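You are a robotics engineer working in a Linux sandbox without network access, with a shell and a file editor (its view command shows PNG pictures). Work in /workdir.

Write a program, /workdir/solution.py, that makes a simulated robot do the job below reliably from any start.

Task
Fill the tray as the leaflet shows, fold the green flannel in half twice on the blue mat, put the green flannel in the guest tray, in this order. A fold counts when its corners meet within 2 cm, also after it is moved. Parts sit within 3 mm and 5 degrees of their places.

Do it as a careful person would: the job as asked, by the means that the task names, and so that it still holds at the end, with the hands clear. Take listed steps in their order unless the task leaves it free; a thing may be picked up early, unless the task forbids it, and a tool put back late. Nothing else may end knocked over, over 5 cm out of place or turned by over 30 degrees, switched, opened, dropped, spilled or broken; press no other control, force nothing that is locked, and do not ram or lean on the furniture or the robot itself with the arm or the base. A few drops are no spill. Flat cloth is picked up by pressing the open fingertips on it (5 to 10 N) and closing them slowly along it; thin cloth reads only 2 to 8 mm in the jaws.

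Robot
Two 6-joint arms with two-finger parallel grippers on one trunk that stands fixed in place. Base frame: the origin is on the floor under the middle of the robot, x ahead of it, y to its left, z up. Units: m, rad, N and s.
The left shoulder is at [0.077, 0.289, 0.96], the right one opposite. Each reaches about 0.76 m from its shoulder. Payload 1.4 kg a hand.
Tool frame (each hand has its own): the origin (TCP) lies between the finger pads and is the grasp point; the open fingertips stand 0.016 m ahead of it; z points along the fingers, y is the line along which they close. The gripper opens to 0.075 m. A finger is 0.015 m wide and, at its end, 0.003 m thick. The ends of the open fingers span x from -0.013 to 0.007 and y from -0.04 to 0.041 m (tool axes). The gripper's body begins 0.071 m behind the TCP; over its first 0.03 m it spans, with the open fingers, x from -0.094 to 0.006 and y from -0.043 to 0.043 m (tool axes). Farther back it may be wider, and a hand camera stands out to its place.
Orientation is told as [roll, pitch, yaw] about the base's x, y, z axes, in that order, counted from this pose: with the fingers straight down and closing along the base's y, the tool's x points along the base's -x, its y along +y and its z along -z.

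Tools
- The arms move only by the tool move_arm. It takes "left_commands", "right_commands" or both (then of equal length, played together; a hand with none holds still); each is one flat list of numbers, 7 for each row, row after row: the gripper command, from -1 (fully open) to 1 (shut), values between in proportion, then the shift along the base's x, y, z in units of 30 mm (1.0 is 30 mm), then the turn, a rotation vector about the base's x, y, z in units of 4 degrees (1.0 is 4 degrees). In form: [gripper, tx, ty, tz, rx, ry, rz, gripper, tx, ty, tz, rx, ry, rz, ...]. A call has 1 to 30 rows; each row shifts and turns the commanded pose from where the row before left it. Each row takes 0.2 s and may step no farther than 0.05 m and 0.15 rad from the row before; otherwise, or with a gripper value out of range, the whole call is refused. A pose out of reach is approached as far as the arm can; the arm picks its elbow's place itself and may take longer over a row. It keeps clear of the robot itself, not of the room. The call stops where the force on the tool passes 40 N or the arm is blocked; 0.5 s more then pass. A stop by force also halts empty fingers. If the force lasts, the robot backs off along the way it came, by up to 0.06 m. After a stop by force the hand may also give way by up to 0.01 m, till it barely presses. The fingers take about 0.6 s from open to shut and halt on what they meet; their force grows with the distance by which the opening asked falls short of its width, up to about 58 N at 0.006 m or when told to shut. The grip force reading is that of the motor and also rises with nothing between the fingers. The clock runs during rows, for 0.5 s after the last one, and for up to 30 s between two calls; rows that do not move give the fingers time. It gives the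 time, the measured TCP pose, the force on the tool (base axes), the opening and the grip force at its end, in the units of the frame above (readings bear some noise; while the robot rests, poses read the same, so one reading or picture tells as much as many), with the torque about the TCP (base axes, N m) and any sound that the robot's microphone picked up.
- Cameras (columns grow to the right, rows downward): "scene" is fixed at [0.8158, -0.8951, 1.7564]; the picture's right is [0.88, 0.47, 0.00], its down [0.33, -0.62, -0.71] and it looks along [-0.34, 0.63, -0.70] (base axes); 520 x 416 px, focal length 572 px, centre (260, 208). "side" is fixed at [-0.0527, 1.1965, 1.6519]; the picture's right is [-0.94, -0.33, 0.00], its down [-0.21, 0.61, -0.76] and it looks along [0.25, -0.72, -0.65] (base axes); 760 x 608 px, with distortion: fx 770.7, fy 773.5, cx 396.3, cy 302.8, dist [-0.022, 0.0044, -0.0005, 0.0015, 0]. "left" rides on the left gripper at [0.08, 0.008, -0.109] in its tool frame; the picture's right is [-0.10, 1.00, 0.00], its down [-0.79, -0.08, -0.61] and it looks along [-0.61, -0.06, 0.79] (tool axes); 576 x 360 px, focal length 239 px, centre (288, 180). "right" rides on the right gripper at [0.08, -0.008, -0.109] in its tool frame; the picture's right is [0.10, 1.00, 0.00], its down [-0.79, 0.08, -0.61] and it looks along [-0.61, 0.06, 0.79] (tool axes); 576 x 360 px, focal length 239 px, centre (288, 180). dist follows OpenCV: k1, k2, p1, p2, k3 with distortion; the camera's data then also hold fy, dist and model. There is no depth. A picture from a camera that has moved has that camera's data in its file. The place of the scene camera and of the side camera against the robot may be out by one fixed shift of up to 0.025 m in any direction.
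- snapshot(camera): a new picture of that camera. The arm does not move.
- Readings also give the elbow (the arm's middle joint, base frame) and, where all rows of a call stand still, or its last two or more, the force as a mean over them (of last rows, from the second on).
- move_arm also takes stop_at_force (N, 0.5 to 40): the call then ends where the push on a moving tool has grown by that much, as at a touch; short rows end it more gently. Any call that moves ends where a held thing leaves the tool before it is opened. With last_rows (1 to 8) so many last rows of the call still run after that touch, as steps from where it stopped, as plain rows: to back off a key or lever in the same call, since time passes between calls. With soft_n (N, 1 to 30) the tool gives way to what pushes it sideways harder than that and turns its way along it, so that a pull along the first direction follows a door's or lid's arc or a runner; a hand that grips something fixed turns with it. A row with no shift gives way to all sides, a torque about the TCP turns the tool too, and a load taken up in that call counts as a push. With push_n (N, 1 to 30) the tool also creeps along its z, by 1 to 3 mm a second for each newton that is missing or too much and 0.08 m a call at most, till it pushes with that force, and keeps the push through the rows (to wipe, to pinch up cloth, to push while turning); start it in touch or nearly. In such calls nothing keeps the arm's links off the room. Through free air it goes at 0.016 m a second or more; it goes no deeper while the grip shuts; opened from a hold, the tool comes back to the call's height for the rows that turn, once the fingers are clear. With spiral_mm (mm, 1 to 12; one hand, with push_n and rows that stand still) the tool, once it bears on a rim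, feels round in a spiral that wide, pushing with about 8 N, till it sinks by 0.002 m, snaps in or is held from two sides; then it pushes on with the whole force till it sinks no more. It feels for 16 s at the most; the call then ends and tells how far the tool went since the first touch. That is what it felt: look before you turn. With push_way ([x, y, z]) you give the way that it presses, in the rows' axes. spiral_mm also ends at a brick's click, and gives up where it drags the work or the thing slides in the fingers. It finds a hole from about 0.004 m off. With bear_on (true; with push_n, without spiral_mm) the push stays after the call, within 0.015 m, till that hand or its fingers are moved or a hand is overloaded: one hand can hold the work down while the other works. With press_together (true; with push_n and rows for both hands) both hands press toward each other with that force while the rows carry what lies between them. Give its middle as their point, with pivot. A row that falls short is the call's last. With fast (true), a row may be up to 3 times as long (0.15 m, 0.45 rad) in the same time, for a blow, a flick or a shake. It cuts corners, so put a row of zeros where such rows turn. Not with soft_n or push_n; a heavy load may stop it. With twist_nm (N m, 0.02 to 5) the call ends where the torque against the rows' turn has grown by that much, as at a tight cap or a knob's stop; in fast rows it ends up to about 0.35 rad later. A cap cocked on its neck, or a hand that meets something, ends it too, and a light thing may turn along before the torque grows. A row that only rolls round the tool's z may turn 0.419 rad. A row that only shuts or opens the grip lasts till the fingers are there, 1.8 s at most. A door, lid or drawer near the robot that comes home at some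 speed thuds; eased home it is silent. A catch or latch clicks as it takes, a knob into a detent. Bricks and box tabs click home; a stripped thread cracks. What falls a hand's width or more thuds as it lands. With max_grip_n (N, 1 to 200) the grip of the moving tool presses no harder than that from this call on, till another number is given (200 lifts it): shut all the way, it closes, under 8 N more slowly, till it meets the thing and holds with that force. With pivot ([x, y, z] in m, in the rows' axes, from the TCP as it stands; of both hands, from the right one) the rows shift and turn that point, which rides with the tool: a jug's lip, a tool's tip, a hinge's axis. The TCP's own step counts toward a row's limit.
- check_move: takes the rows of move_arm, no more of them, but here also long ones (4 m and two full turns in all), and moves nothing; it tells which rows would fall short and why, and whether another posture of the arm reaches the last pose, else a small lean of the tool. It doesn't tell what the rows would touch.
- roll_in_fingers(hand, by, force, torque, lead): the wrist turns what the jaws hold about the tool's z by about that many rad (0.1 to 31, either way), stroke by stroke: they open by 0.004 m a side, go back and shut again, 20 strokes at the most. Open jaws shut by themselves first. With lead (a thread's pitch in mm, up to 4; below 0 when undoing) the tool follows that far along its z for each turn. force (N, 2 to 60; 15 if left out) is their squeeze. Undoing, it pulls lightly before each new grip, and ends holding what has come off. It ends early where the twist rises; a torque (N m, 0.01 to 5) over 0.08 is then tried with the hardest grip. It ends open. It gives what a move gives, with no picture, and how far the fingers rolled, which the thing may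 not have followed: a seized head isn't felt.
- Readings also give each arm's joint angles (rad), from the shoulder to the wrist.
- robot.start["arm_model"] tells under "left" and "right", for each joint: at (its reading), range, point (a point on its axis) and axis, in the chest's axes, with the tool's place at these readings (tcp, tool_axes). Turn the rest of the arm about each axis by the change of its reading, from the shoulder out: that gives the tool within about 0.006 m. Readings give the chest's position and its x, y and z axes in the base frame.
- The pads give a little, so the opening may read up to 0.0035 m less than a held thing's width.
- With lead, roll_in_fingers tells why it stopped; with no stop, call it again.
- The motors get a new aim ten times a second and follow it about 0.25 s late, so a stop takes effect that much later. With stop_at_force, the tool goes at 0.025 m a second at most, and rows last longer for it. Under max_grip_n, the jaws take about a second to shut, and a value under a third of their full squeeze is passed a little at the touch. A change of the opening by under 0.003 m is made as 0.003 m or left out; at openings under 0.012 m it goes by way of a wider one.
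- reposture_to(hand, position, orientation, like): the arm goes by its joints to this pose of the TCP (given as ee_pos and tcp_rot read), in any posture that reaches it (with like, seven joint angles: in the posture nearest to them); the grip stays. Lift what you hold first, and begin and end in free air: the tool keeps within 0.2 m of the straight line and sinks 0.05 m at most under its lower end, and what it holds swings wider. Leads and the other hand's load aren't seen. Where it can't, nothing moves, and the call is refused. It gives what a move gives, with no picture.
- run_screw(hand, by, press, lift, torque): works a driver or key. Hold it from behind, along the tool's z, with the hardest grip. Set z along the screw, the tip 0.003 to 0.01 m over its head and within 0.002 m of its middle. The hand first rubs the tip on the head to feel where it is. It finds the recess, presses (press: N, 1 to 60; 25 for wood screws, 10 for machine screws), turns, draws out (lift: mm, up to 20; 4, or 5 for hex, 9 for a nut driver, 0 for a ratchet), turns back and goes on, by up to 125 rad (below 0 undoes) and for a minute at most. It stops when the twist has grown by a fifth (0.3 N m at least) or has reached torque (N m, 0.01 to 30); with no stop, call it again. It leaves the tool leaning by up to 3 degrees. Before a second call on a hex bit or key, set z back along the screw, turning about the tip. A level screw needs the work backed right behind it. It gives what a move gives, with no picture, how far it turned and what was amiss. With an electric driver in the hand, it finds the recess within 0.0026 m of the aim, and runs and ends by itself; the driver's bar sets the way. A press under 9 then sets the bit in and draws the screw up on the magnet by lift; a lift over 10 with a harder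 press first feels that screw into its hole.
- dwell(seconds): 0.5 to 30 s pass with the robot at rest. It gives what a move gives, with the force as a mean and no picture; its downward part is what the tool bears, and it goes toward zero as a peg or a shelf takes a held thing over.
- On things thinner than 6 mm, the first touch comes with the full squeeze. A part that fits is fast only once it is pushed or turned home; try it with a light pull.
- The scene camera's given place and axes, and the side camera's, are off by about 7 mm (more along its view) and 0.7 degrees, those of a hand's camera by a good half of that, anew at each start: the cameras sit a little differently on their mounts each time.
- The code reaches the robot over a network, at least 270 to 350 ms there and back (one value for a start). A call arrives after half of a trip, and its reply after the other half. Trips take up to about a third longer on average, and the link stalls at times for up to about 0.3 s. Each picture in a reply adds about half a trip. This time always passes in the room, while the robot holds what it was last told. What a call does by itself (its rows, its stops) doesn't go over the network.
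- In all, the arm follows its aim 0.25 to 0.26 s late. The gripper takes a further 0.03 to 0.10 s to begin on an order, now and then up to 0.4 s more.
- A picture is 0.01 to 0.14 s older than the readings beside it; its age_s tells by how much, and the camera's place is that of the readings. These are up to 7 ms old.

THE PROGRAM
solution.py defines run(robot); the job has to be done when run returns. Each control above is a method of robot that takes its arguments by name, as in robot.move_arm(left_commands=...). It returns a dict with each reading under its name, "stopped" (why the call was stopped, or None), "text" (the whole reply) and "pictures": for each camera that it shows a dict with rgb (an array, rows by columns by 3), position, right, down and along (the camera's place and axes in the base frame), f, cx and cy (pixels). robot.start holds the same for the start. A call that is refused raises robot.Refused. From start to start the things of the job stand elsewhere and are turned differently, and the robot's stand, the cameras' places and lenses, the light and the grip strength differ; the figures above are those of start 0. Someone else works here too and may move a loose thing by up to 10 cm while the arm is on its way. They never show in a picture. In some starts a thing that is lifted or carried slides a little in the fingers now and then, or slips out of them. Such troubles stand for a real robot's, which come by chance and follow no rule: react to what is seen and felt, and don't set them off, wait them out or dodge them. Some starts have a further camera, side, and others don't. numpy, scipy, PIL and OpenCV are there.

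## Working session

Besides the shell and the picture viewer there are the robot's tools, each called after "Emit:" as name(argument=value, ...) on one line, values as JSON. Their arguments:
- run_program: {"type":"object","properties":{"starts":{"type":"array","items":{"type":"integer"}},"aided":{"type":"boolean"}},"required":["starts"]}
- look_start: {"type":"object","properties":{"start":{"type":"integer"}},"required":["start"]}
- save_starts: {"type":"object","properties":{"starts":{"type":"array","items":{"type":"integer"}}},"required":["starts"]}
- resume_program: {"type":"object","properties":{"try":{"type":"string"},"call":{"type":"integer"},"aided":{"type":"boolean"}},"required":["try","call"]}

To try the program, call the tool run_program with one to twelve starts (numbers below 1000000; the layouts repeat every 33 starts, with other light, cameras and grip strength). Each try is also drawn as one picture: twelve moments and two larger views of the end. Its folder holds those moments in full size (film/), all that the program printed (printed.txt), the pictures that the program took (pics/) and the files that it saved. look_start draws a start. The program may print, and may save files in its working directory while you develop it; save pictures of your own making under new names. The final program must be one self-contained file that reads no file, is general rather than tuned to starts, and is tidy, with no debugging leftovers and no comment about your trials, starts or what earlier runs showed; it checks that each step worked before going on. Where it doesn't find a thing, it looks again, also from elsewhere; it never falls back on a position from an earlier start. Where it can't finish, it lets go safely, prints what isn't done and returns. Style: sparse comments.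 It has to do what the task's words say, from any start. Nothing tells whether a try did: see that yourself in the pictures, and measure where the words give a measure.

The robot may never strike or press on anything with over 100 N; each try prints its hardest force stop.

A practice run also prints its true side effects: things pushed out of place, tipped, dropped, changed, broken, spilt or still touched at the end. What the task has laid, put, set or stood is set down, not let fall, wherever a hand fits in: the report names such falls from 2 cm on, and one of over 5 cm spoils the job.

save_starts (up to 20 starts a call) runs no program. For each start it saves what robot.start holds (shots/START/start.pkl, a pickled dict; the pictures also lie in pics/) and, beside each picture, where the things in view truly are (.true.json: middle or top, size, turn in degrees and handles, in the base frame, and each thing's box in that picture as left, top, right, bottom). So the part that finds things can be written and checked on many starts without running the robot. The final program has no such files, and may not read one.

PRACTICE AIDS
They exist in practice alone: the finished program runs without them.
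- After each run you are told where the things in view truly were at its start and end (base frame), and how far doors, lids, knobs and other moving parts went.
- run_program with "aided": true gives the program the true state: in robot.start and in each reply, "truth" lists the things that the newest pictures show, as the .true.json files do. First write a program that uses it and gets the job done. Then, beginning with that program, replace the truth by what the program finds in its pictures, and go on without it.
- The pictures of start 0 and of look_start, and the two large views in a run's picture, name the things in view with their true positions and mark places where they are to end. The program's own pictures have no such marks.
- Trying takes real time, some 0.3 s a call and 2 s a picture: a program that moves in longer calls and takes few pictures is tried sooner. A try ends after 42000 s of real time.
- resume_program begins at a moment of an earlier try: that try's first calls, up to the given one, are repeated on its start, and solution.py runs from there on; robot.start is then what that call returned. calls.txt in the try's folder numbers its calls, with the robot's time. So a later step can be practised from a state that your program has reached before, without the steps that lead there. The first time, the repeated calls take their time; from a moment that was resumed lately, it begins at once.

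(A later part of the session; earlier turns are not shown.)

Emit:
run_program(starts=[0,1,3,5,11,15,18,31], aided=true)

```text
start 0: the program ran to its end; ended at 233 s after 84 calls; force stops 0; side effects: none; picture: runs/019_start0/film.png
truly, at the start (base frame, m): green mini bottle middle [0.665, -0.061, 0.781], turned 22.0 degrees; orange mini bottle middle [0.614, -0.189, 0.781], turned -105.0 degrees; pink mini bottle middle [0.569, -0.277, 0.781], turned 121.0 degrees; mini toothpaste middle [0.668, -0.148, 0.782], turned 118.0 degrees; teal dish middle [0.326, -0.172, 0.749], turned -90.0 degrees; lilac soap middle [0.413, -0.186, 0.751], turned -32.0 degrees; china pot middle [0.439, -0.294, 0.762], turned -32.0 degrees; red votive candle middle [0.5, -0.188, 0.754], turned 49.0 degrees; bamboo lid middle [0.354, -0.287, 0.753], turned 105.0 degrees; green flannel middle [0.51, 0.286, 0.764], its own corners [[0.596, 0.283, 0.748], [0.507, 0.253, 0.743], [0.554, 0.227, 0.76], [0.446, 0.427, 0.744]], 22% lying open; blue mat top [0.48, 0.425, 0.74], turned 90.0 degrees; guest tray top [0.398, 0.0, 0.748], turned -90.0 degrees; guest tray middle [0.455, 0.0, 0.754], turned -90.0 degrees
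truly, at the end (base frame, m): green mini bottle middle [0.665, -0.061, 0.781], turned 22.0 degrees; orange mini bottle middle [0.614, -0.189, 0.781], turned -105.0 degrees; pink mini bottle middle [0.569, -0.277, 0.781], turned 121.0 degrees; mini toothpaste middle [0.668, -0.148, 0.782], turned 118.0 degrees; teal dish middle [0.326, -0.172, 0.749], turned -90.0 degrees; lilac soap middle [0.413, -0.186, 0.751], turned -32.0 degrees; china pot middle [0.439, -0.294, 0.762], turned -32.0 degrees; red votive candle middle [0.5, -0.188, 0.754], turned 49.0 degrees; bamboo lid middle [0.354, -0.287, 0.753], turned 105.0 degrees; green flannel middle [0.489, 0.345, 0.746], its own corners [[0.51, 0.483, 0.752], [0.501, 0.198, 0.75], [0.339, 0.198, 0.743], [0.375, 0.511, 0.743]], 73% lying open; blue mat top [0.48, 0.425, 0.74], turned 90.0 degrees; guest tray top [0.398, 0.0, 0.748], turned -90.0 degrees

start 1: the program ran to its end; ended at 232 s after 84 calls; force stops 0; side effects: none; picture: runs/019_start1/film.png
truly, at the start (base frame, m): green mini bottle middle [0.536, -0.273, 0.781], turned -89.0 degrees; orange mini bottle middle [0.63, -0.428, 0.781], turned -82.0 degrees; pink mini bottle middle [0.675, -0.314, 0.781], turned 114.0 degrees; mini toothpaste middle [0.674, -0.256, 0.782], turned -103.0 degrees; teal dish middle [0.369, -0.289, 0.749], turned 71.0 degrees; lilac soap middle [0.467, -0.291, 0.751], turned -112.0 degrees; china pot middle [0.523, -0.386, 0.762], turned 83.0 degrees; red votive candle middle [0.706, -0.375, 0.754], turned -124.0 degrees; bamboo lid middle [0.424, -0.379, 0.753], turned 77.0 degrees; green flannel middle [0.526, 0.249, 0.764], its own corners [[0.609, 0.267, 0.748], [0.528, 0.223, 0.743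], [0.589, 0.216, 0.75], [0.437, 0.372, 0.743]], 21% lying open; blue mat top [0.53, 0.325, 0.74], turned 90.0 degrees; guest tray top [0.448, -0.1, 0.748], turned -90.0 degrees; guest tray middle [0.505, -0.1, 0.754], turned -90.0 degrees
truly, at the end (base frame, m): green mini bottle middle [0.536, -0.273, 0.781], turned -89.0 degrees; orange mini bottle middle [0.63, -0.428, 0.781], turned -82.0 degrees; pink mini bottle middle [0.675, -0.314, 0.781], turned 114.0 degrees; mini toothpaste middle [0.674, -0.256, 0.782], turned -103.0 degrees; teal dish middle [0.369, -0.289, 0.749], turned 71.0 degrees; lilac soap middle [0.467, -0.291, 0.751], turned -112.0 degrees; china pot middle [0.523, -0.386, 0.762], turned 83.0 degrees; red votive candle middle [0.706, -0.375, 0.754], turned -124.0 degrees; bamboo lid middle [0.424, -0.379, 0.753], turned 77.0 degrees; green flannel middle [0.516, 0.224, 0.744], its own corners [[0.529, 0.371, 0.749], [0.561, 0.061, 0.749], [0.409, 0.055, 0.743], [0.365, 0.371, 0.743]], 74% lying open; blue mat top [0.53, 0.325, 0.74], turned 90.0 degrees; guest tray top [0.448, -0.1, 0.748], turned -90.0 degrees

start 3: the program ran to its end; ended at 99 s after 40 calls; force stops 0; side effects: face towel is still touched; picture: runs/019_start3/film.png
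truly, at the start (base frame, m): green mini bottle middle [0.484, -0.226, 0.781], turned -106.0 degrees; orange mini bottle middle [0.643, -0.179, 0.781], turned -116.0 degrees; pink mini bottle middle [0.521, -0.284, 0.781], turned 127.0 degrees; mini toothpaste middle [0.503, -0.145, 0.782], turned 132.0 degrees; teal dish middle [0.284, -0.184, 0.749], turned 84.0 degrees; lilac soap middle [0.408, -0.198, 0.751], turned 70.0 degrees; china pot middle [0.403, -0.285, 0.762], turned 55.0 degrees; red votive candle middle [0.594, -0.28, 0.754], turned -142.0 degrees; bamboo lid middle [0.311, -0.315, 0.753], turned 77.0 degrees; green flannel middle [0.446, 0.345, 0.764], its own corners [[0.556, 0.386, 0.745], [0.446, 0.31, 0.744], [0.504, 0.294, 0.744], [0.371, 0.486, 0.749]], 23% lying open; blue mat top [0.48, 0.425, 0.74], turned 90.0 degrees; guest tray top [0.398, 0.0, 0.748], turned -90.0 degrees; guest tray middle [0.455, 0.0, 0.754], turned -90.0 degrees
truly, at the end (base frame, m): green mini bottle middle [0.484, -0.226, 0.781], turned -106.0 degrees; orange mini bottle middle [0.643, -0.179, 0.781], turned -116.0 degrees; pink mini bottle middle [0.521, -0.284, 0.781], turned 127.0 degrees; mini toothpaste middle [0.503, -0.145, 0.782], turned 132.0 degrees; teal dish middle [0.284, -0.184, 0.749], turned 84.0 degrees; lilac soap middle [0.408, -0.198, 0.751], turned 70.0 degrees; china pot middle [0.403, -0.285, 0.762], turned 55.0 degrees; red votive candle middle [0.594, -0.28, 0.754], turned -142.0 degrees; bamboo lid middle [0.311, -0.315, 0.753], turned 77.0 degrees; green flannel middle [0.495, 0.33, 0.812], its own corners [[0.503, 0.37, 0.744], [0.353, 0.274, 0.743], [0.585, 0.343, 0.764], [0.627, 0.395, 0.897]], 23% lying open; blue mat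 top [0.48, 0.425, 0.74], turned 90.0 degrees; guest tray top [0.398, 0.0, 0.748], turned -90.0 degrees; guest tray middle [0.455, 0.0, 0.754], turned -90.0 degrees; yellow t-shirt middle [0.783, 0.585, 0.764], its own corners (two of the hem, then the upper outer ends) [[0.757, 0.537, 0.742], [0.726, 0.603, 0.742], [0.752, 0.632, 0.741], [0.84, 0.506, 0.746]], the middle of its top edge [0.779, 0.635, 0.75], 26% lying open

start 5: the program ran to its end; ended at 103 s after 40 calls; force stops 0; side effects: face towel is still touched; picture: runs/019_start5/film.png
truly, at the start (base frame, m): green mini bottle middle [0.535, -0.169, 0.781], turned -31.0 degrees; orange mini bottle middle [0.682, -0.115, 0.781], turned -180.0 degrees; pink mini bottle middle [0.537, -0.244, 0.781], turned 113.0 degrees; mini toothpaste middle [0.612, -0.108, 0.782], turned 159.0 degrees; teal dish middle [0.383, -0.125, 0.749], turned 84.0 degrees; lilac soap middle [0.465, -0.142, 0.751], turned -88.0 degrees; china pot middle [0.461, -0.227, 0.762], turned -163.0 degrees; red votive candle middle [0.656, -0.214, 0.754], turned -156.0 degrees; bamboo lid middle [0.348, -0.223, 0.753], turned 81.0 degrees; green flannel middle [0.527, 0.393, 0.766], its own corners [[0.6, 0.493, 0.743], [0.539, 0.367, 0.743], [0.591, 0.388, 0.763], [0.418, 0.483, 0.743]], 26% lying open; blue mat top [0.53, 0.475, 0.74], turned 90.0 degrees; guest tray top [0.448, 0.05, 0.748], turned -90.0 degrees; guest tray middle [0.505, 0.05, 0.754], turned -90.0 degrees
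truly, at the end (base frame, m): green mini bottle middle [0.535, -0.169, 0.781], turned -31.0 degrees; orange mini bottle middle [0.682, -0.115, 0.781], turned -180.0 degrees; pink mini bottle middle [0.537, -0.244, 0.781], turned 113.0 degrees; mini toothpaste middle [0.612, -0.108, 0.782], turned 159.0 degrees; teal dish middle [0.383, -0.125, 0.749], turned 84.0 degrees; lilac soap middle [0.465, -0.142, 0.751], turned -88.0 degrees; china pot middle [0.461, -0.227, 0.762], turned -163.0 degrees; red votive candle middle [0.656, -0.214, 0.754], turned -156.0 degrees; bamboo lid middle [0.348, -0.223, 0.753], turned 81.0 degrees; green flannel middle [0.485, 0.332, 0.798], its own corners [[0.489, 0.23, 0.743], [0.322, 0.272, 0.745], [0.555, 0.377, 0.756], [0.646, 0.36, 0.847]], 27% lying open; blue mat top [0.53, 0.475, 0.74], turned 90.0 degrees; guest tray top [0.448, 0.05, 0.748], turned -90.0 degrees; guest tray middle [0.505, 0.05, 0.754], turned -90.0 degrees; yellow t-shirt middle [0.833, 0.635, 0.764], its own corners (two of the hem, then the upper outer ends) [[0.807, 0.587, 0.742], [0.776, 0.653, 0.742], [0.802, 0.682, 0.741], [0.89, 0.556, 0.746]], the middle of its top edge [0.829, 0.685, 0.75], 26% lying open

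start 11: the program ran to its end; ended at 225 s after 85 calls; force stops 0; side effects: none; picture: runs/019_start11/film.png
truly, at the start (base frame, m): green mini bottle middle [0.42, -0.285, 0.781], turned 129.0 degrees; orange mini bottle middle [0.567, -0.222, 0.781], turned -17.0 degrees; pink mini bottle middle [0.47, -0.154, 0.781], turned -4.0 degrees; mini toothpaste middle [0.38, -0.102, 0.782], turned 74.0 degrees; teal dish middle [0.308, -0.155, 0.749], turned 106.0 degrees; lilac soap middle [0.532, -0.117, 0.751], turned 91.0 degrees; china pot middle [0.349, -0.264, 0.762], turned -33.0 degrees; red votive candle middle [0.391, -0.173, 0.754], turned -133.0 degrees; bamboo lid middle [0.22, -0.177, 0.753], turned 40.0 degrees; green flannel middle [0.429, 0.385, 0.767], its own corners [[0.505, 0.47, 0.767], [0.441, 0.364, 0.743], [0.496, 0.391, 0.758], [0.328, 0.479, 0.743]], 22% lying open; blue mat top [0.38, 0.475, 0.74], turned 90.0 degrees; guest tray top [0.298, 0.05, 0.748], turned -90.0 degrees; guest tray middle [0.355, 0.05, 0.754], turned -90.0 degrees
truly, at the end (base frame, m): green mini bottle middle [0.42, -0.285, 0.781], turned 129.0 degrees; orange mini bottle middle [0.567, -0.222, 0.781], turned -17.0 degrees; pink mini bottle middle [0.47, -0.154, 0.781], turned -4.0 degrees; mini toothpaste middle [0.38, -0.102, 0.782], turned 74.0 degrees; teal dish middle [0.308, -0.155, 0.749], turned 106.0 degrees; lilac soap middle [0.532, -0.117, 0.751], turned 91.0 degrees; china pot middle [0.349, -0.264, 0.762], turned -33.0 degrees; red votive candle middle [0.391, -0.173, 0.754], turned -133.0 degrees; bamboo lid middle [0.22, -0.177, 0.753], turned 40.0 degrees; green flannel middle [0.394, 0.386, 0.745], its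 own corners [[0.404, 0.527, 0.749], [0.451, 0.22, 0.745], [0.264, 0.225, 0.743], [0.256, 0.543, 0.743]], 76% lying open; blue mat top [0.38, 0.475, 0.74], turned 90.0 degrees; guest tray top [0.298, 0.05, 0.748], turned -90.0 degrees

start 15: the program ran to its end; ended at 94 s after 38 calls; force stops 0; side effects: face towel is still touched; picture: runs/019_start15/film.png
truly, at the start (base frame, m): green mini bottle middle [0.448, -0.092, 0.781], turned -130.0 degrees; orange mini bottle middle [0.381, -0.175, 0.781], turned -68.0 degrees; pink mini bottle middle [0.194, -0.051, 0.781], turned -68.0 degrees; mini toothpaste middle [0.523, -0.159, 0.782], turned -101.0 degrees; teal dish middle [0.32, -0.084, 0.749], turned 1.0 degrees; lilac soap middle [0.201, -0.198, 0.751], turned -156.0 degrees; china pot middle [0.305, -0.204, 0.762], turned 17.0 degrees; red votive candle middle [0.515, -0.053, 0.754], turned -26.0 degrees; bamboo lid middle [0.22, -0.13, 0.753], turned 7.0 degrees; green flannel middle [0.456, 0.425, 0.765], its own corners [[0.562, 0.461, 0.744], [0.457, 0.39, 0.744], [0.496, 0.349, 0.746], [0.377, 0.564, 0.745]], 24% lying open; blue mat top [0.38, 0.525, 0.74], turned 90.0 degrees; guest tray top [0.298, 0.1, 0.748], turned -90.0 degrees; guest tray middle [0.355, 0.1, 0.754], turned -90.0 degrees
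truly, at the end (base frame, m): green mini bottle middle [0.448, -0.092, 0.781], turned -130.0 degrees; orange mini bottle middle [0.381, -0.175, 0.781], turned -68.0 degrees; pink mini bottle middle [0.194, -0.051, 0.781], turned -68.0 degrees; mini toothpaste middle [0.523, -0.159, 0.782], turned -101.0 degrees; teal dish middle [0.32, -0.084, 0.749], turned 1.0 degrees; lilac soap middle [0.201, -0.198, 0.751], turned -156.0 degrees; china pot middle [0.305, -0.204, 0.762], turned 17.0 degrees; red votive candle middle [0.515, -0.053, 0.754], turned -26.0 degrees; bamboo lid middle [0.22, -0.13, 0.753], turned 7.0 degrees; green flannel middle [0.416, 0.372, 0.794], its own corners [[0.376, 0.279, 0.743], [0.264, 0.312, 0.745], [0.506, 0.39, 0.743], [0.565, 0.411, 0.796]], 30% lying open; blue mat top [0.38, 0.525, 0.74], turned 90.0 degrees; guest tray top [0.298, 0.1, 0.748], turned -90.0 degrees; yellow t-shirt middle [0.682, 0.685, 0.764], its own corners (two of the hem, then the upper outer ends) [[0.656, 0.637, 0.742], [0.625, 0.703, 0.742], [0.651, 0.732, 0.741], [0.739, 0.606, 0.746]], the middle of its top edge [0.678, 0.736, 0.75], 26% lying open; guest tray middle [0.355, 0.1, 0.754], turned -90.0 degrees; leaflet middle [0.717, 0.032, 0.873], turned -94.0 degrees

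start 18: the program ran to its end; ended at 142 s after 57 calls; force stops 0; side effects: face towel is still touched; picture: runs/019_start18/film.png
truly, at the start (base frame, m): green mini bottle middle [0.362, -0.352, 0.781], turned -119.0 degrees; orange mini bottle middle [0.528, -0.388, 0.781], turned 168.0 degrees; pink mini bottle middle [0.501, -0.314, 0.781], turned 33.0 degrees; mini toothpaste middle [0.514, -0.245, 0.782], turned -159.0 degrees; teal dish middle [0.261, -0.274, 0.749], turned -111.0 degrees; lilac soap middle [0.588, -0.278, 0.751], turned 97.0 degrees; china pot middle [0.3, -0.433, 0.762], turned 31.0 degrees; red votive candle middle [0.619, -0.373, 0.754], turned 3.0 degrees; bamboo lid middle [0.389, -0.283, 0.753], turned -143.0 degrees; green flannel middle [0.48, 0.215, 0.763], its own corners [[0.553, 0.305, 0.744], [0.493, 0.182, 0.743], [0.546, 0.185, 0.751], [0.366, 0.314, 0.743]], 24% lying open; blue mat top [0.43, 0.325, 0.74], turned 90.0 degrees; guest tray top [0.348, -0.1, 0.748], turned -90.0 degrees; guest tray middle [0.405, -0.1, 0.754], turned -90.0 degrees
truly, at the end (base frame, m): green mini bottle middle [0.362, -0.352, 0.781], turned -119.0 degrees; orange mini bottle middle [0.528, -0.388, 0.781], turned 168.0 degrees; pink mini bottle middle [0.501, -0.314, 0.781], turned 33.0 degrees; mini toothpaste middle [0.514, -0.245, 0.782], turned -159.0 degrees; teal dish middle [0.261, -0.274, 0.749], turned -111.0 degrees; lilac soap middle [0.588, -0.278, 0.751], turned 97.0 degrees; china pot middle [0.3, -0.433, 0.762], turned 31.0 degrees; red votive candle middle [0.619, -0.373, 0.754], turned 3.0 degrees; bamboo lid middle [0.389, -0.283, 0.753], turned -143.0 degrees; green flannel middle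 [0.519, 0.23, 0.77], its own corners [[0.467, 0.126, 0.883], [0.431, 0.258, 0.747], [0.558, 0.352, 0.751], [0.471, 0.189, 0.801]], 27% lying open; blue mat top [0.43, 0.325, 0.74], turned 90.0 degrees; guest tray top [0.348, -0.1, 0.748], turned -90.0 degrees; guest tray middle [0.405, -0.1, 0.754], turned -90.0 degrees; yellow t-shirt middle [0.733, 0.485, 0.764], its own corners (two of the hem, then the upper outer ends) [[0.707, 0.437, 0.742], [0.676, 0.503, 0.742], [0.702, 0.532, 0.741], [0.79, 0.406, 0.746]], the middle of its top edge [0.729, 0.535, 0.75], 26% lying open; leaflet middle [0.772, -0.211, 0.873], turned -88.0 degrees

start 31: the program ran to its end; ended at 95 s after 40 calls; force stops 0; side effects: face towel is still touched; picture: runs/019_start31/film.png
truly, at the start (base frame, m): green mini bottle middle [0.588, -0.173, 0.781], turned -10.0 degrees; orange mini bottle middle [0.545, -0.077, 0.781], turned 97.0 degrees; pink mini bottle middle [0.664, -0.101, 0.781], turned 84.0 degrees; mini toothpaste middle [0.676, 0.07, 0.782], turned 18.0 degrees; teal dish middle [0.339, -0.072, 0.749], turned -15.0 degrees; lilac soap middle [0.489, -0.175, 0.751], turned 145.0 degrees; china pot middle [0.479, -0.091, 0.762], turned -15.0 degrees; red votive candle middle [0.599, -0.119, 0.754], turned -83.0 degrees; bamboo lid middle [0.319, -0.154, 0.753], turned -102.0 degrees; green flannel middle [0.427, 0.426, 0.763], its own corners [[0.511, 0.504, 0.744], [0.443, 0.394, 0.743], [0.493, 0.394, 0.751], [0.313, 0.527, 0.743]], 24% lying open; blue mat top [0.48, 0.525, 0.74], turned 90.0 degrees; guest tray top [0.398, 0.1, 0.748], turned -90.0 degrees; guest tray middle [0.455, 0.1, 0.754], turned -90.0 degrees
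truly, at the end (base frame, m): green mini bottle middle [0.588, -0.173, 0.781], turned -10.0 degrees; orange mini bottle middle [0.545, -0.077, 0.781], turned 97.0 degrees; pink mini bottle middle [0.664, -0.101, 0.781], turned 84.0 degrees; mini toothpaste middle [0.676, 0.07, 0.782], turned 18.0 degrees; teal dish middle [0.339, -0.072, 0.749], turned -15.0 degrees; lilac soap middle [0.489, -0.175, 0.751], turned 145.0 degrees; china pot middle [0.479, -0.091, 0.762], turned -15.0 degrees; red votive candle middle [0.599, -0.119, 0.754], turned -83.0 degrees; bamboo lid middle [0.319, -0.154, 0.753], turned -102.0 degrees; green flannel middle [0.447, 0.374, 0.785], its own corners [[0.376, 0.27, 0.743], [0.342, 0.294, 0.743], [0.443, 0.353, 0.755], [0.596, 0.422, 0.783]], 30% lying open; blue mat top [0.48, 0.525, 0.74], turned 90.0 degrees; guest tray top [0.398, 0.1, 0.748], turned -90.0 degrees; guest tray middle [0.455, 0.1, 0.754], turned -90.0 degrees; yellow t-shirt middle [0.782, 0.685, 0.764], its own corners (two of the hem, then the upper outer ends) [[0.756, 0.637, 0.742], [0.725, 0.703, 0.742], [0.751, 0.733, 0.741], [0.839, 0.606, 0.746]], the middle of its top edge [0.778, 0.736, 0.75], 26% lying open
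```

```bash
cd /workdir; ls; ls src tools; wc -l src/*.py; cat mk.sh
```

```text
__pycache__
mk.sh
pics
runs
shots
solution.py
src
src_v1
start0
tools
v
src:
cam.py
cloth.py
dev.py
kin.py
outline.py
rig.py
setup.py
world.py
x1.py
x2.py
x3.py
x3b.py
x4.py
x5.py
x6.py
x7.py
x_base.py
y0.py
y1.py
y2.py
y3.py
z0.py
z1.py

tools:
c1.py
c2.py
c3.py
c4.py
c5.py
env.py
fake.py
g1.py
g2.py
g3.py
k1.py
k2.py
kin0.py
sheet.py
short.py
t1.py
t10.py
t11.py
t12.py
t13.py
t2.py
t3.py
t4.py
t5.py
t6.py
t7.py
t8.py
t9.py
vw.py
  134 src/cam.py
  159 src/cloth.py
   64 src/dev.py
  211 src/kin.py
  113 src/outline.py
  355 src/rig.py
   27 src/setup.py
  266 src/world.py
   16 src/x1.py
   40 src/x2.py
  180 src/x3.py
   18 src/x3b.py
   42 src/x4.py
   25 src/x5.py
   21 src/x6.py
   24 src/x7.py
   45 src/x_base.py
   62 src/y0.py
   43 src/y1.py
   23 src/y2.py
   34 src/y3.py
   22 src/z0.py
   42 src/z1.py
 1966 total
#!/bin/bash
# usage: mk.sh part part ... (after the core)
cd /workdir; f=""; for n in kin cam world rig "$@"; do f="$f src/$n.py"; done; cat $f > solution.py; python3 -m py_compile solution.py && wc -l solution.py
```

```bash
cd /workdir; cat src/kin.py src/cam.py
```

```text
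"""Fill the guest tray, then flatten the flannel, fold it twice and lay it in the tray."""
import copy
import functools
import itertools

import cv2
import numpy as np
from scipy import ndimage
from scipy.spatial.transform import Rotation as Rot

TABLE = 0.74
UP = np.array([0.0, 0.0, 1.0])


class Trouble(Exception):
    pass


# ---------------------------------------------------------------- geometry

def rx(a):
    c, s = np.cos(a), np.sin(a)
    return np.array([[1, 0, 0], [0, c, -s], [0, s, c]])


def ry(a):
    c, s = np.cos(a), np.sin(a)
    return np.array([[c, 0, s], [0, 1, 0], [-s, 0, c]])


def rz(a):
    c, s = np.cos(a), np.sin(a)
    return np.array([[c, -s, 0], [s, c, 0], [0, 0, 1]])


def turn(vec):
    return cv2.Rodrigues(np.array(vec, float))[0]


def turn_vec(R):
    return Rot.from_matrix(R).as_rotvec()


def wrap(a, period=2 * np.pi):
    return (a + period / 2) % period - period / 2


def norm(v):
    return np.linalg.norm(v, axis=-1)


def unit(v):
    return v / (norm(v)[..., None] + 1e-12)


def bearing(v):
    return np.arctan2(v[1], v[0])


def at(xy, z):
    return np.array([xy[0], xy[1], z])


def compose(a, b):
    return a[0] + a[1] @ b[0], a[1] @ b[1]


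def invert(a):
    return -a[1].T @ a[0], a[1].T


def carry(pose, points):
    return np.asarray(points) @ pose[1].T + pose[0]


def nudged(pose, twist):
    return pose[0] + twist[:3], turn(twist[3:6]) @ pose[1]


def shifted(pose, shift):
    return pose[0] + shift, pose[1]


def gap(a, b):
    return np.r_[a[0] - b[0], turn_vec(a[1] @ b[1].T)]


def between(a, b, share):
    return nudged(a, gap(b, a) * share)


def flat_pose(xy_yaw, z=TABLE):
    return at(xy_yaw, z), rz(xy_yaw[2])


# ---------------------------------------------------------------- arms

DOWN = np.diag([-1.0, 1.0, -1.0])
SIDE = {'left': 1.0, 'right': -1.0}
Q_LOW = np.array([-2.583, -1.536, 0.035, -1.536, 0.035, -2.059])
Q_HIGH = np.array([3.019, 2.059, 3.054, 1.536, 3.107, 2.059])
UPPER, FORE, FORE_BEND, WRIST = 0.264, np.hypot(0.245, 0.06), np.arctan2(0.06, 0.245), 0.074
TCP_FROM_WRIST = np.array([0.044, 0.0, 0.1663])
LINK_MASS = np.array([1.5, 1.0, 0.47, 0.4, 0.6])
JOINT_STIFFNESS = np.array([130.0, 78.0, 135.0, 24.0, 50.0, 20.0])
JAW = 0.075
TIP = 0.016


def tool_rot(heading, lean, spin=0.0):
    """Fingers down, leaning forward along the heading, then spun about their own line."""
    return rz(heading) @ ry(-lean) @ rz(spin) @ DOWN


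def tip_of(pose):
    return pose[0] + TIP * pose[1][:, 2]


def tip_pose(tip, R):
    return np.asarray(tip, float) - TIP * R[:, 2], R


def arm_base(hand):
    return np.array([0.06, 0.3 * SIDE[hand], 0.96])


def chain(hand, q):
    s = -SIDE[hand]
    R1 = rz(s * q[0])
    shoulder = arm_base(hand) + 0.02 * R1[:, 0]
    elbow = shoulder + UPPER * (R1 @ ry(q[1]))[:, 2]
    wrist = elbow + FORE * (R1 @ ry(q[1] + q[2] - FORE_BEND))[:, 2]
    R4 = R1 @ ry(q[1] + q[2] + q[3] - np.pi)
    centre = wrist - WRIST * R4[:, 2]
    R5 = R4 @ rx(-s * (q[4] - np.pi / 2))
    R = R5 @ rz(-s * q[5]) @ DOWN
    points = np.array([arm_base(hand), shoulder, elbow, wrist, centre, centre])
    axes = np.array([s * UP, R1[:, 1], R1[:, 1], R1[:, 1], -s * R4[:, 0], -s * R5[:, 2]])
    return (centre + R @ TCP_FROM_WRIST, R), points, axes


def fk(hand, q):
    return chain(hand, q)[0]


def ik(hand, pose):
    p, R = pose
    s = -SIDE[hand]
    c = p - R @ TCP_FROM_WRIST - arm_base(hand)
    yaw = bearing(c)
    M = rz(-yaw) @ R @ DOWN
    side = -np.arcsin(min(1.0, max(-1.0, M[1, 2])))
    pitch = np.arctan2(M[0, 2], M[2, 2])
    spin = np.arctan2(M[1, 0], M[1, 1])
    r = np.hypot(c[0], c[1]) - 0.02 + WRIST * np.sin(pitch)
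    z = c[2] + WRIST * np.cos(pitch)
    bend = (r * r + z * z - UPPER ** 2 - FORE ** 2) / (2 * UPPER * FORE)
    if abs(bend) > 1:
        return None
    bend = np.arccos(bend)
    lift = np.arctan2(r, z) - np.arctan2(FORE * np.sin(bend), UPPER + FORE * np.cos(bend))
    elbow = bend + FORE_BEND
    return np.array([s * yaw, lift, elbow, wrap(pitch + np.pi - lift - elbow), np.pi / 2 - s * side, -s * spin])


def slack(q):
    """How far the joints are from their ends and from the stretched elbow."""
    if q is None:
        return -1.0
    return min((q - Q_LOW).min(), (Q_HIGH - q).min(), (q[2] - FORE_BEND - 0.2) / 2)


def gravity_torques(tool, points, axes):
    R = tool[1]
    centres = np.vstack([(points[1:4] + points[2:5]) / 2, points[4] + 0.02 * R[:, 2], points[4] + R @ [0.01, 0, 0.08]])
    arms = centres[None] - points[:, None]
    torques = 9.8 * LINK_MASS * (arms[..., 0] * axes[:, None, 1] - arms[..., 1] * axes[:, None, 0])
    return np.triu(torques, -1).sum(1)


# An arm's errors: joint zeros, sag per N m, play, then the twists of its foot and of its tool.
FLAW_MEAN = np.radians(np.r_[np.zeros(6), 0, 0.04, 0.04, 0.38, 1.2, 0, -0.17, 0, 0, 0, -0.06, 0, np.zeros(4), -0.8, np.zeros(7)])
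FLAW_SPREAD = np.r_[np.radians([0.4, 0.5, 0.5, 2.5, 2.5, 2.5, 0.01, 0.04, 0.06, 0.15, 0.5, 0.01, 0.06, 0.04, 0.05, 0.05, 0.05, 0.06]),
                    0.012, 0.008, 0.004, np.radians([0.4, 0.4, 0.3]), np.full(3, 0.0012), np.radians([0.3, 0.3, 0.3])]


def flawed(hand, flaws, read, q, sense):
    """The tool's true pose for a read one, and its derivative by the flaws."""
    tool, points, axes = chain(hand, q)
    load = gravity_torques(tool, points, axes)
    slips = flaws[:6] + flaws[6:12] * load + flaws[12:18] * sense
    p, R = compose(read, (flaws[24:27], turn(flaws[27:30])))
    for point, axis, slip in zip(points[::-1], axes[::-1], slips[::-1]):
        T = turn(axis * slip)
        p, R = point + T @ (p - point), T @ R
    T = turn(flaws[21:24])
    p, R = points[0] + T @ (p - points[0]) + flaws[18:21], T @ R
    joints = np.hstack([np.cross(axes, tool[0] - points), axes]).T
    foot = np.eye(6)
    foot[:3, 3:] = np.cross(np.eye(3), p - points[0]).T
    return (p, R), np.hstack([joints, joints * load, joints * sense, foot, np.kron(np.eye(2), R)])


# A finger's slices in the tool's frame: z, x of its far edge, thickness.
FINGER = np.array([[0.016, -0.007, 0.0035], [-0.011, -0.030, 0.008], [-0.025, -0.044, 0.014],
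                   [-0.040, -0.066, 0.020], [-0.048, -0.095, 0.023], [-0.071, -0.095, 0.025]])
FINGER_NEAR = 0.006


def finger_corners(opening, side):
    return np.array([[[x, side * (opening / 2 + y), z] for x in (far, FINGER_NEAR) for y in (0, thick)] for z, far, thick in FINGER])


# ---------------------------------------------------------------- pictures

def sample(image, uv):
    flat = np.clip(uv, -9e3, 9e3).astype(np.float32).reshape(-1, 2)
    grid = np.resize(flat, (len(flat) // 1024 + 1, 1024, 2))
    out = cv2.remap(image, grid, None, cv2.INTER_LINEAR, borderMode=cv2.BORDER_REPLICATE)
    return out.reshape(-1, *image.shape[2:])[:len(flat)].reshape(uv.shape[:-1] + image.shape[2:])


def slopes(image, blur):
    soft = cv2.GaussianBlur(image, (0, 0), blur)
    return np.dstack([cv2.Sobel(soft, -1, 1, 0), cv2.Sobel(soft, -1, 0, 1)]) / 8


def across(image, uv, normals, reach):
    """Profiles of an image across edge points, in quarter pixels, and their offsets."""
    offsets = np.arange(-reach - 1.5, reach + 1.51, 0.25)
    along = normals[:, ::-1] * [1, -1]
    line = uv[:, None] + offsets[:, None] * normals[:, None]
    return sum(sample(image, line + k * along[:, None]) for k in (-1, 0, 1)) / 3, offsets


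def rises(profiles):
    return 4 * ndimage.gaussian_filter1d(profiles, 2.5, axis=1, order=1)


def peaks(strength, offsets):
    """Where along each profile the strength peaks, and how high; 0 if it does so at an end."""
    strength, offsets = strength[:, 5:-5], offsets[5:-5]
    best = strength.argmax(1)
    i = np.clip(best, 1, len(offsets) - 2)
    a, b, c = (strength[np.arange(len(i)), i + k] for k in (-1, 0, 1))
    return offsets[i] + 0.125 * np.clip((a - c) / np.minimum(a - 2 * b + c, -1e-9), -1, 1), b * (best == i)


class View:
    def __init__(self, picture):
        self.rgb = np.ascontiguousarray(picture['rgb'], np.uint8)
        self.focal = np.array([picture['f'], picture.get('fy', picture['f'])], float)
        self.centre = np.array([picture['cx'], picture['cy']], float) - 0.5
        if np.any(picture.get('dist', 0)):
            K = np.vstack([np.c_[np.diag(self.focal), self.centre], UP])
            self.rgb = cv2.undistort(self.rgb, K, np.array(picture['dist'], float))
        axes = np.array([picture['right'], picture['down'], picture['along']]).T
        self.given = self.pose = np.array(picture['position'], float), Rot.from_matrix(axes).as_matrix()
        self.colour = self.rgb.astype(np.float32) + 4
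        self.light = self.colour[..., 0] + self.colour[..., 1]
        self.blue = (self.colour[..., 2] - self.colour[..., 0]) / (1.5 * np.percentile(self.colour[::4, ::4], 75))
        self.free = np.ones(self.rgb.shape[:2], np.uint8)

    def lens(self):
        """A copy without the pixels."""
        bare = copy.copy(self)
        bare.rgb = bare.colour = bare.light = bare.blue = bare.free = bare.hues = None
        return bare

    def local(self, points, pose=None):
        p, R = pose or self.pose
        return (np.asarray(points) - p) @ R

    def project(self, points, pose=None):
        c = self.local(points, pose)
        return c[..., :2] / np.maximum(c[..., 2:], 1e-3) * self.focal + self.centre

    def rays(self, uv):
        xy = (np.asarray(uv, float) - self.centre) / self.focal
        return np.concatenate([xy, np.ones_like(xy[..., :1])], -1) @ self.pose[1].T

    def on_plane(self, uv, z):
        d = self.rays(uv)
        return self.pose[0] + d * ((z - self.pose[0][2]) / np.minimum(d[..., 2:], -1e-6))

    def sees(self, uv, border=3):
        h, w = self.free.shape
        u, v = np.moveaxis(np.round(np.clip(uv, -9e3, 9e3)).astype(int), -1, 0)
        inside = (u >= border) & (u < w - border) & (v >= border) & (v < h - border)
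        return inside & (self.free[np.clip(v, 0, h - 1), np.clip(u, 0, w - 1)] > 0)

    def normals(self, points, tangents, pose=None):
        t = unit(self.project(points + 1e-4 * tangents, pose) - self.project(points, pose))
        return t[:, ::-1] * [-1, 1]

    def pull(self, points, normals, pose=None):
        """How far points move along their picture normals per metre that they move in the room."""
        c = self.local(points, pose)
        n = normals * self.focal / c[:, 2:]
        return np.c_[n, -(n * c[:, :2]).sum(1) / c[:, 2]] @ (pose or self.pose)[1].T

    def hull(self, points, pose=None, grow=0):
        mask = np.zeros_like(self.free)
        corners = cv2.convexHull(np.round(np.clip(self.project(points, pose), -3e3, 3e3) * 8).astype(np.int32))
        cv2.fillConvexPoly(mask, corners, 1, shift=3)
        if grow:
            cv2.polylines(mask, [corners], True, 1, 2 * grow, shift=3)
        return mask > 0

    def mask_gripper(self, mount, opening):
        for side in (-1, 1):
            slices = finger_corners(opening, side)
            for pair in zip(slices, slices[1:]):
                self.free[self.hull(np.vstack(pair), mount, 2)] = 0
        body = list(itertools.product((-0.095, 0.008), (-0.046, 0.046), (-0.058, -0.1)))
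        self.free[self.hull(body, mount, 2)] = 0


# Edges of the open fingers as their camera sees them, in mm in the tool's frame.
FINGER_EDGES = np.array([
    [5.1, -39.8, 15.8, 5.1, -44.5, -10.8], [5.3, -44.2, -10.9, 5.6, -59.4, -47.8], [-6.5, -37.2, 15.4, 2.3, -37.5, 16.2],
    [-44.7, -38.8, -27.8, -4.9, -36.7, 16.7], [5.5, 38.6, 15.9, -3.7, 38.1, 14.7], [-5.2, 37.6, 15.8, -52.6, 40.5, -37.2],
    [5.1, 45.7, -11.1, 5.0, 41.0, 15.7], [5.5, 62.8, -53.2, 5.3, 45.4, -11.2], [5.2, -38.4, 15.1, 7.1, -40.3, 14.1],
    [5.8, 41.1, 15.3, 4.3, 38.4, 15.7], [11.9, -56.3, -55.6, 3.6, -61.8, -67.6], [7.7, 61.3, -60.0, 7.5, 61.1, -53.9]]) / 1000


def fit_mount(views, mount):
    """The camera's true pose in the tool's frame, from the outline of the open fingers."""
    view, image = views[0], np.mean([v.light for v in views], 0)
    spans = [(e[:3], e[3:], np.linspace(0.15, 0.85, max(3, int(norm(e[3:] - e[:3]) / 0.003)))) for e in FINGER_EDGES]
    points = np.vstack([a + shares[:, None] * (b - a) for a, b, shares in spans])
    normals = view.normals(points, np.vstack([np.tile(unit(b - a), (len(shares), 1)) for a, b, shares in spans]), mount)
    shifts = np.array(list(itertools.product(np.arange(-0.011, 0.0111, 0.001), repeat=3)))
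    slope = sample(slopes(np.sqrt(image), 2), view.project(points[::2] - shifts[:, None], mount))
    twist = np.r_[shifts[np.clip((slope * normals[::2]).sum(-1), -0.15, 0.35).sum(1).argmax()], 0, 0, 0]
    prior = np.diag(0.2 / np.repeat([0.004, 0.004], 3) ** 2)
    for reach in (4, 4, 3, 3, 2, 2, 2):
        pose = nudged(mount, twist)
        profiles, offsets = across(image, view.project(points, pose), normals, reach)
        miss, strength = peaks(rises(profiles), offsets)
        weight = (strength > 10) / (1 + (miss / (0.2 * reach)) ** 2)
        pull = view.pull(points, normals, pose)
        J = -np.c_[pull, np.cross(points - pose[0], pull)]
        twist = twist + np.linalg.solve(J.T * weight @ J + prior, J.T @ (weight * miss) - prior @ twist)
    return nudged(mount, twist)
```

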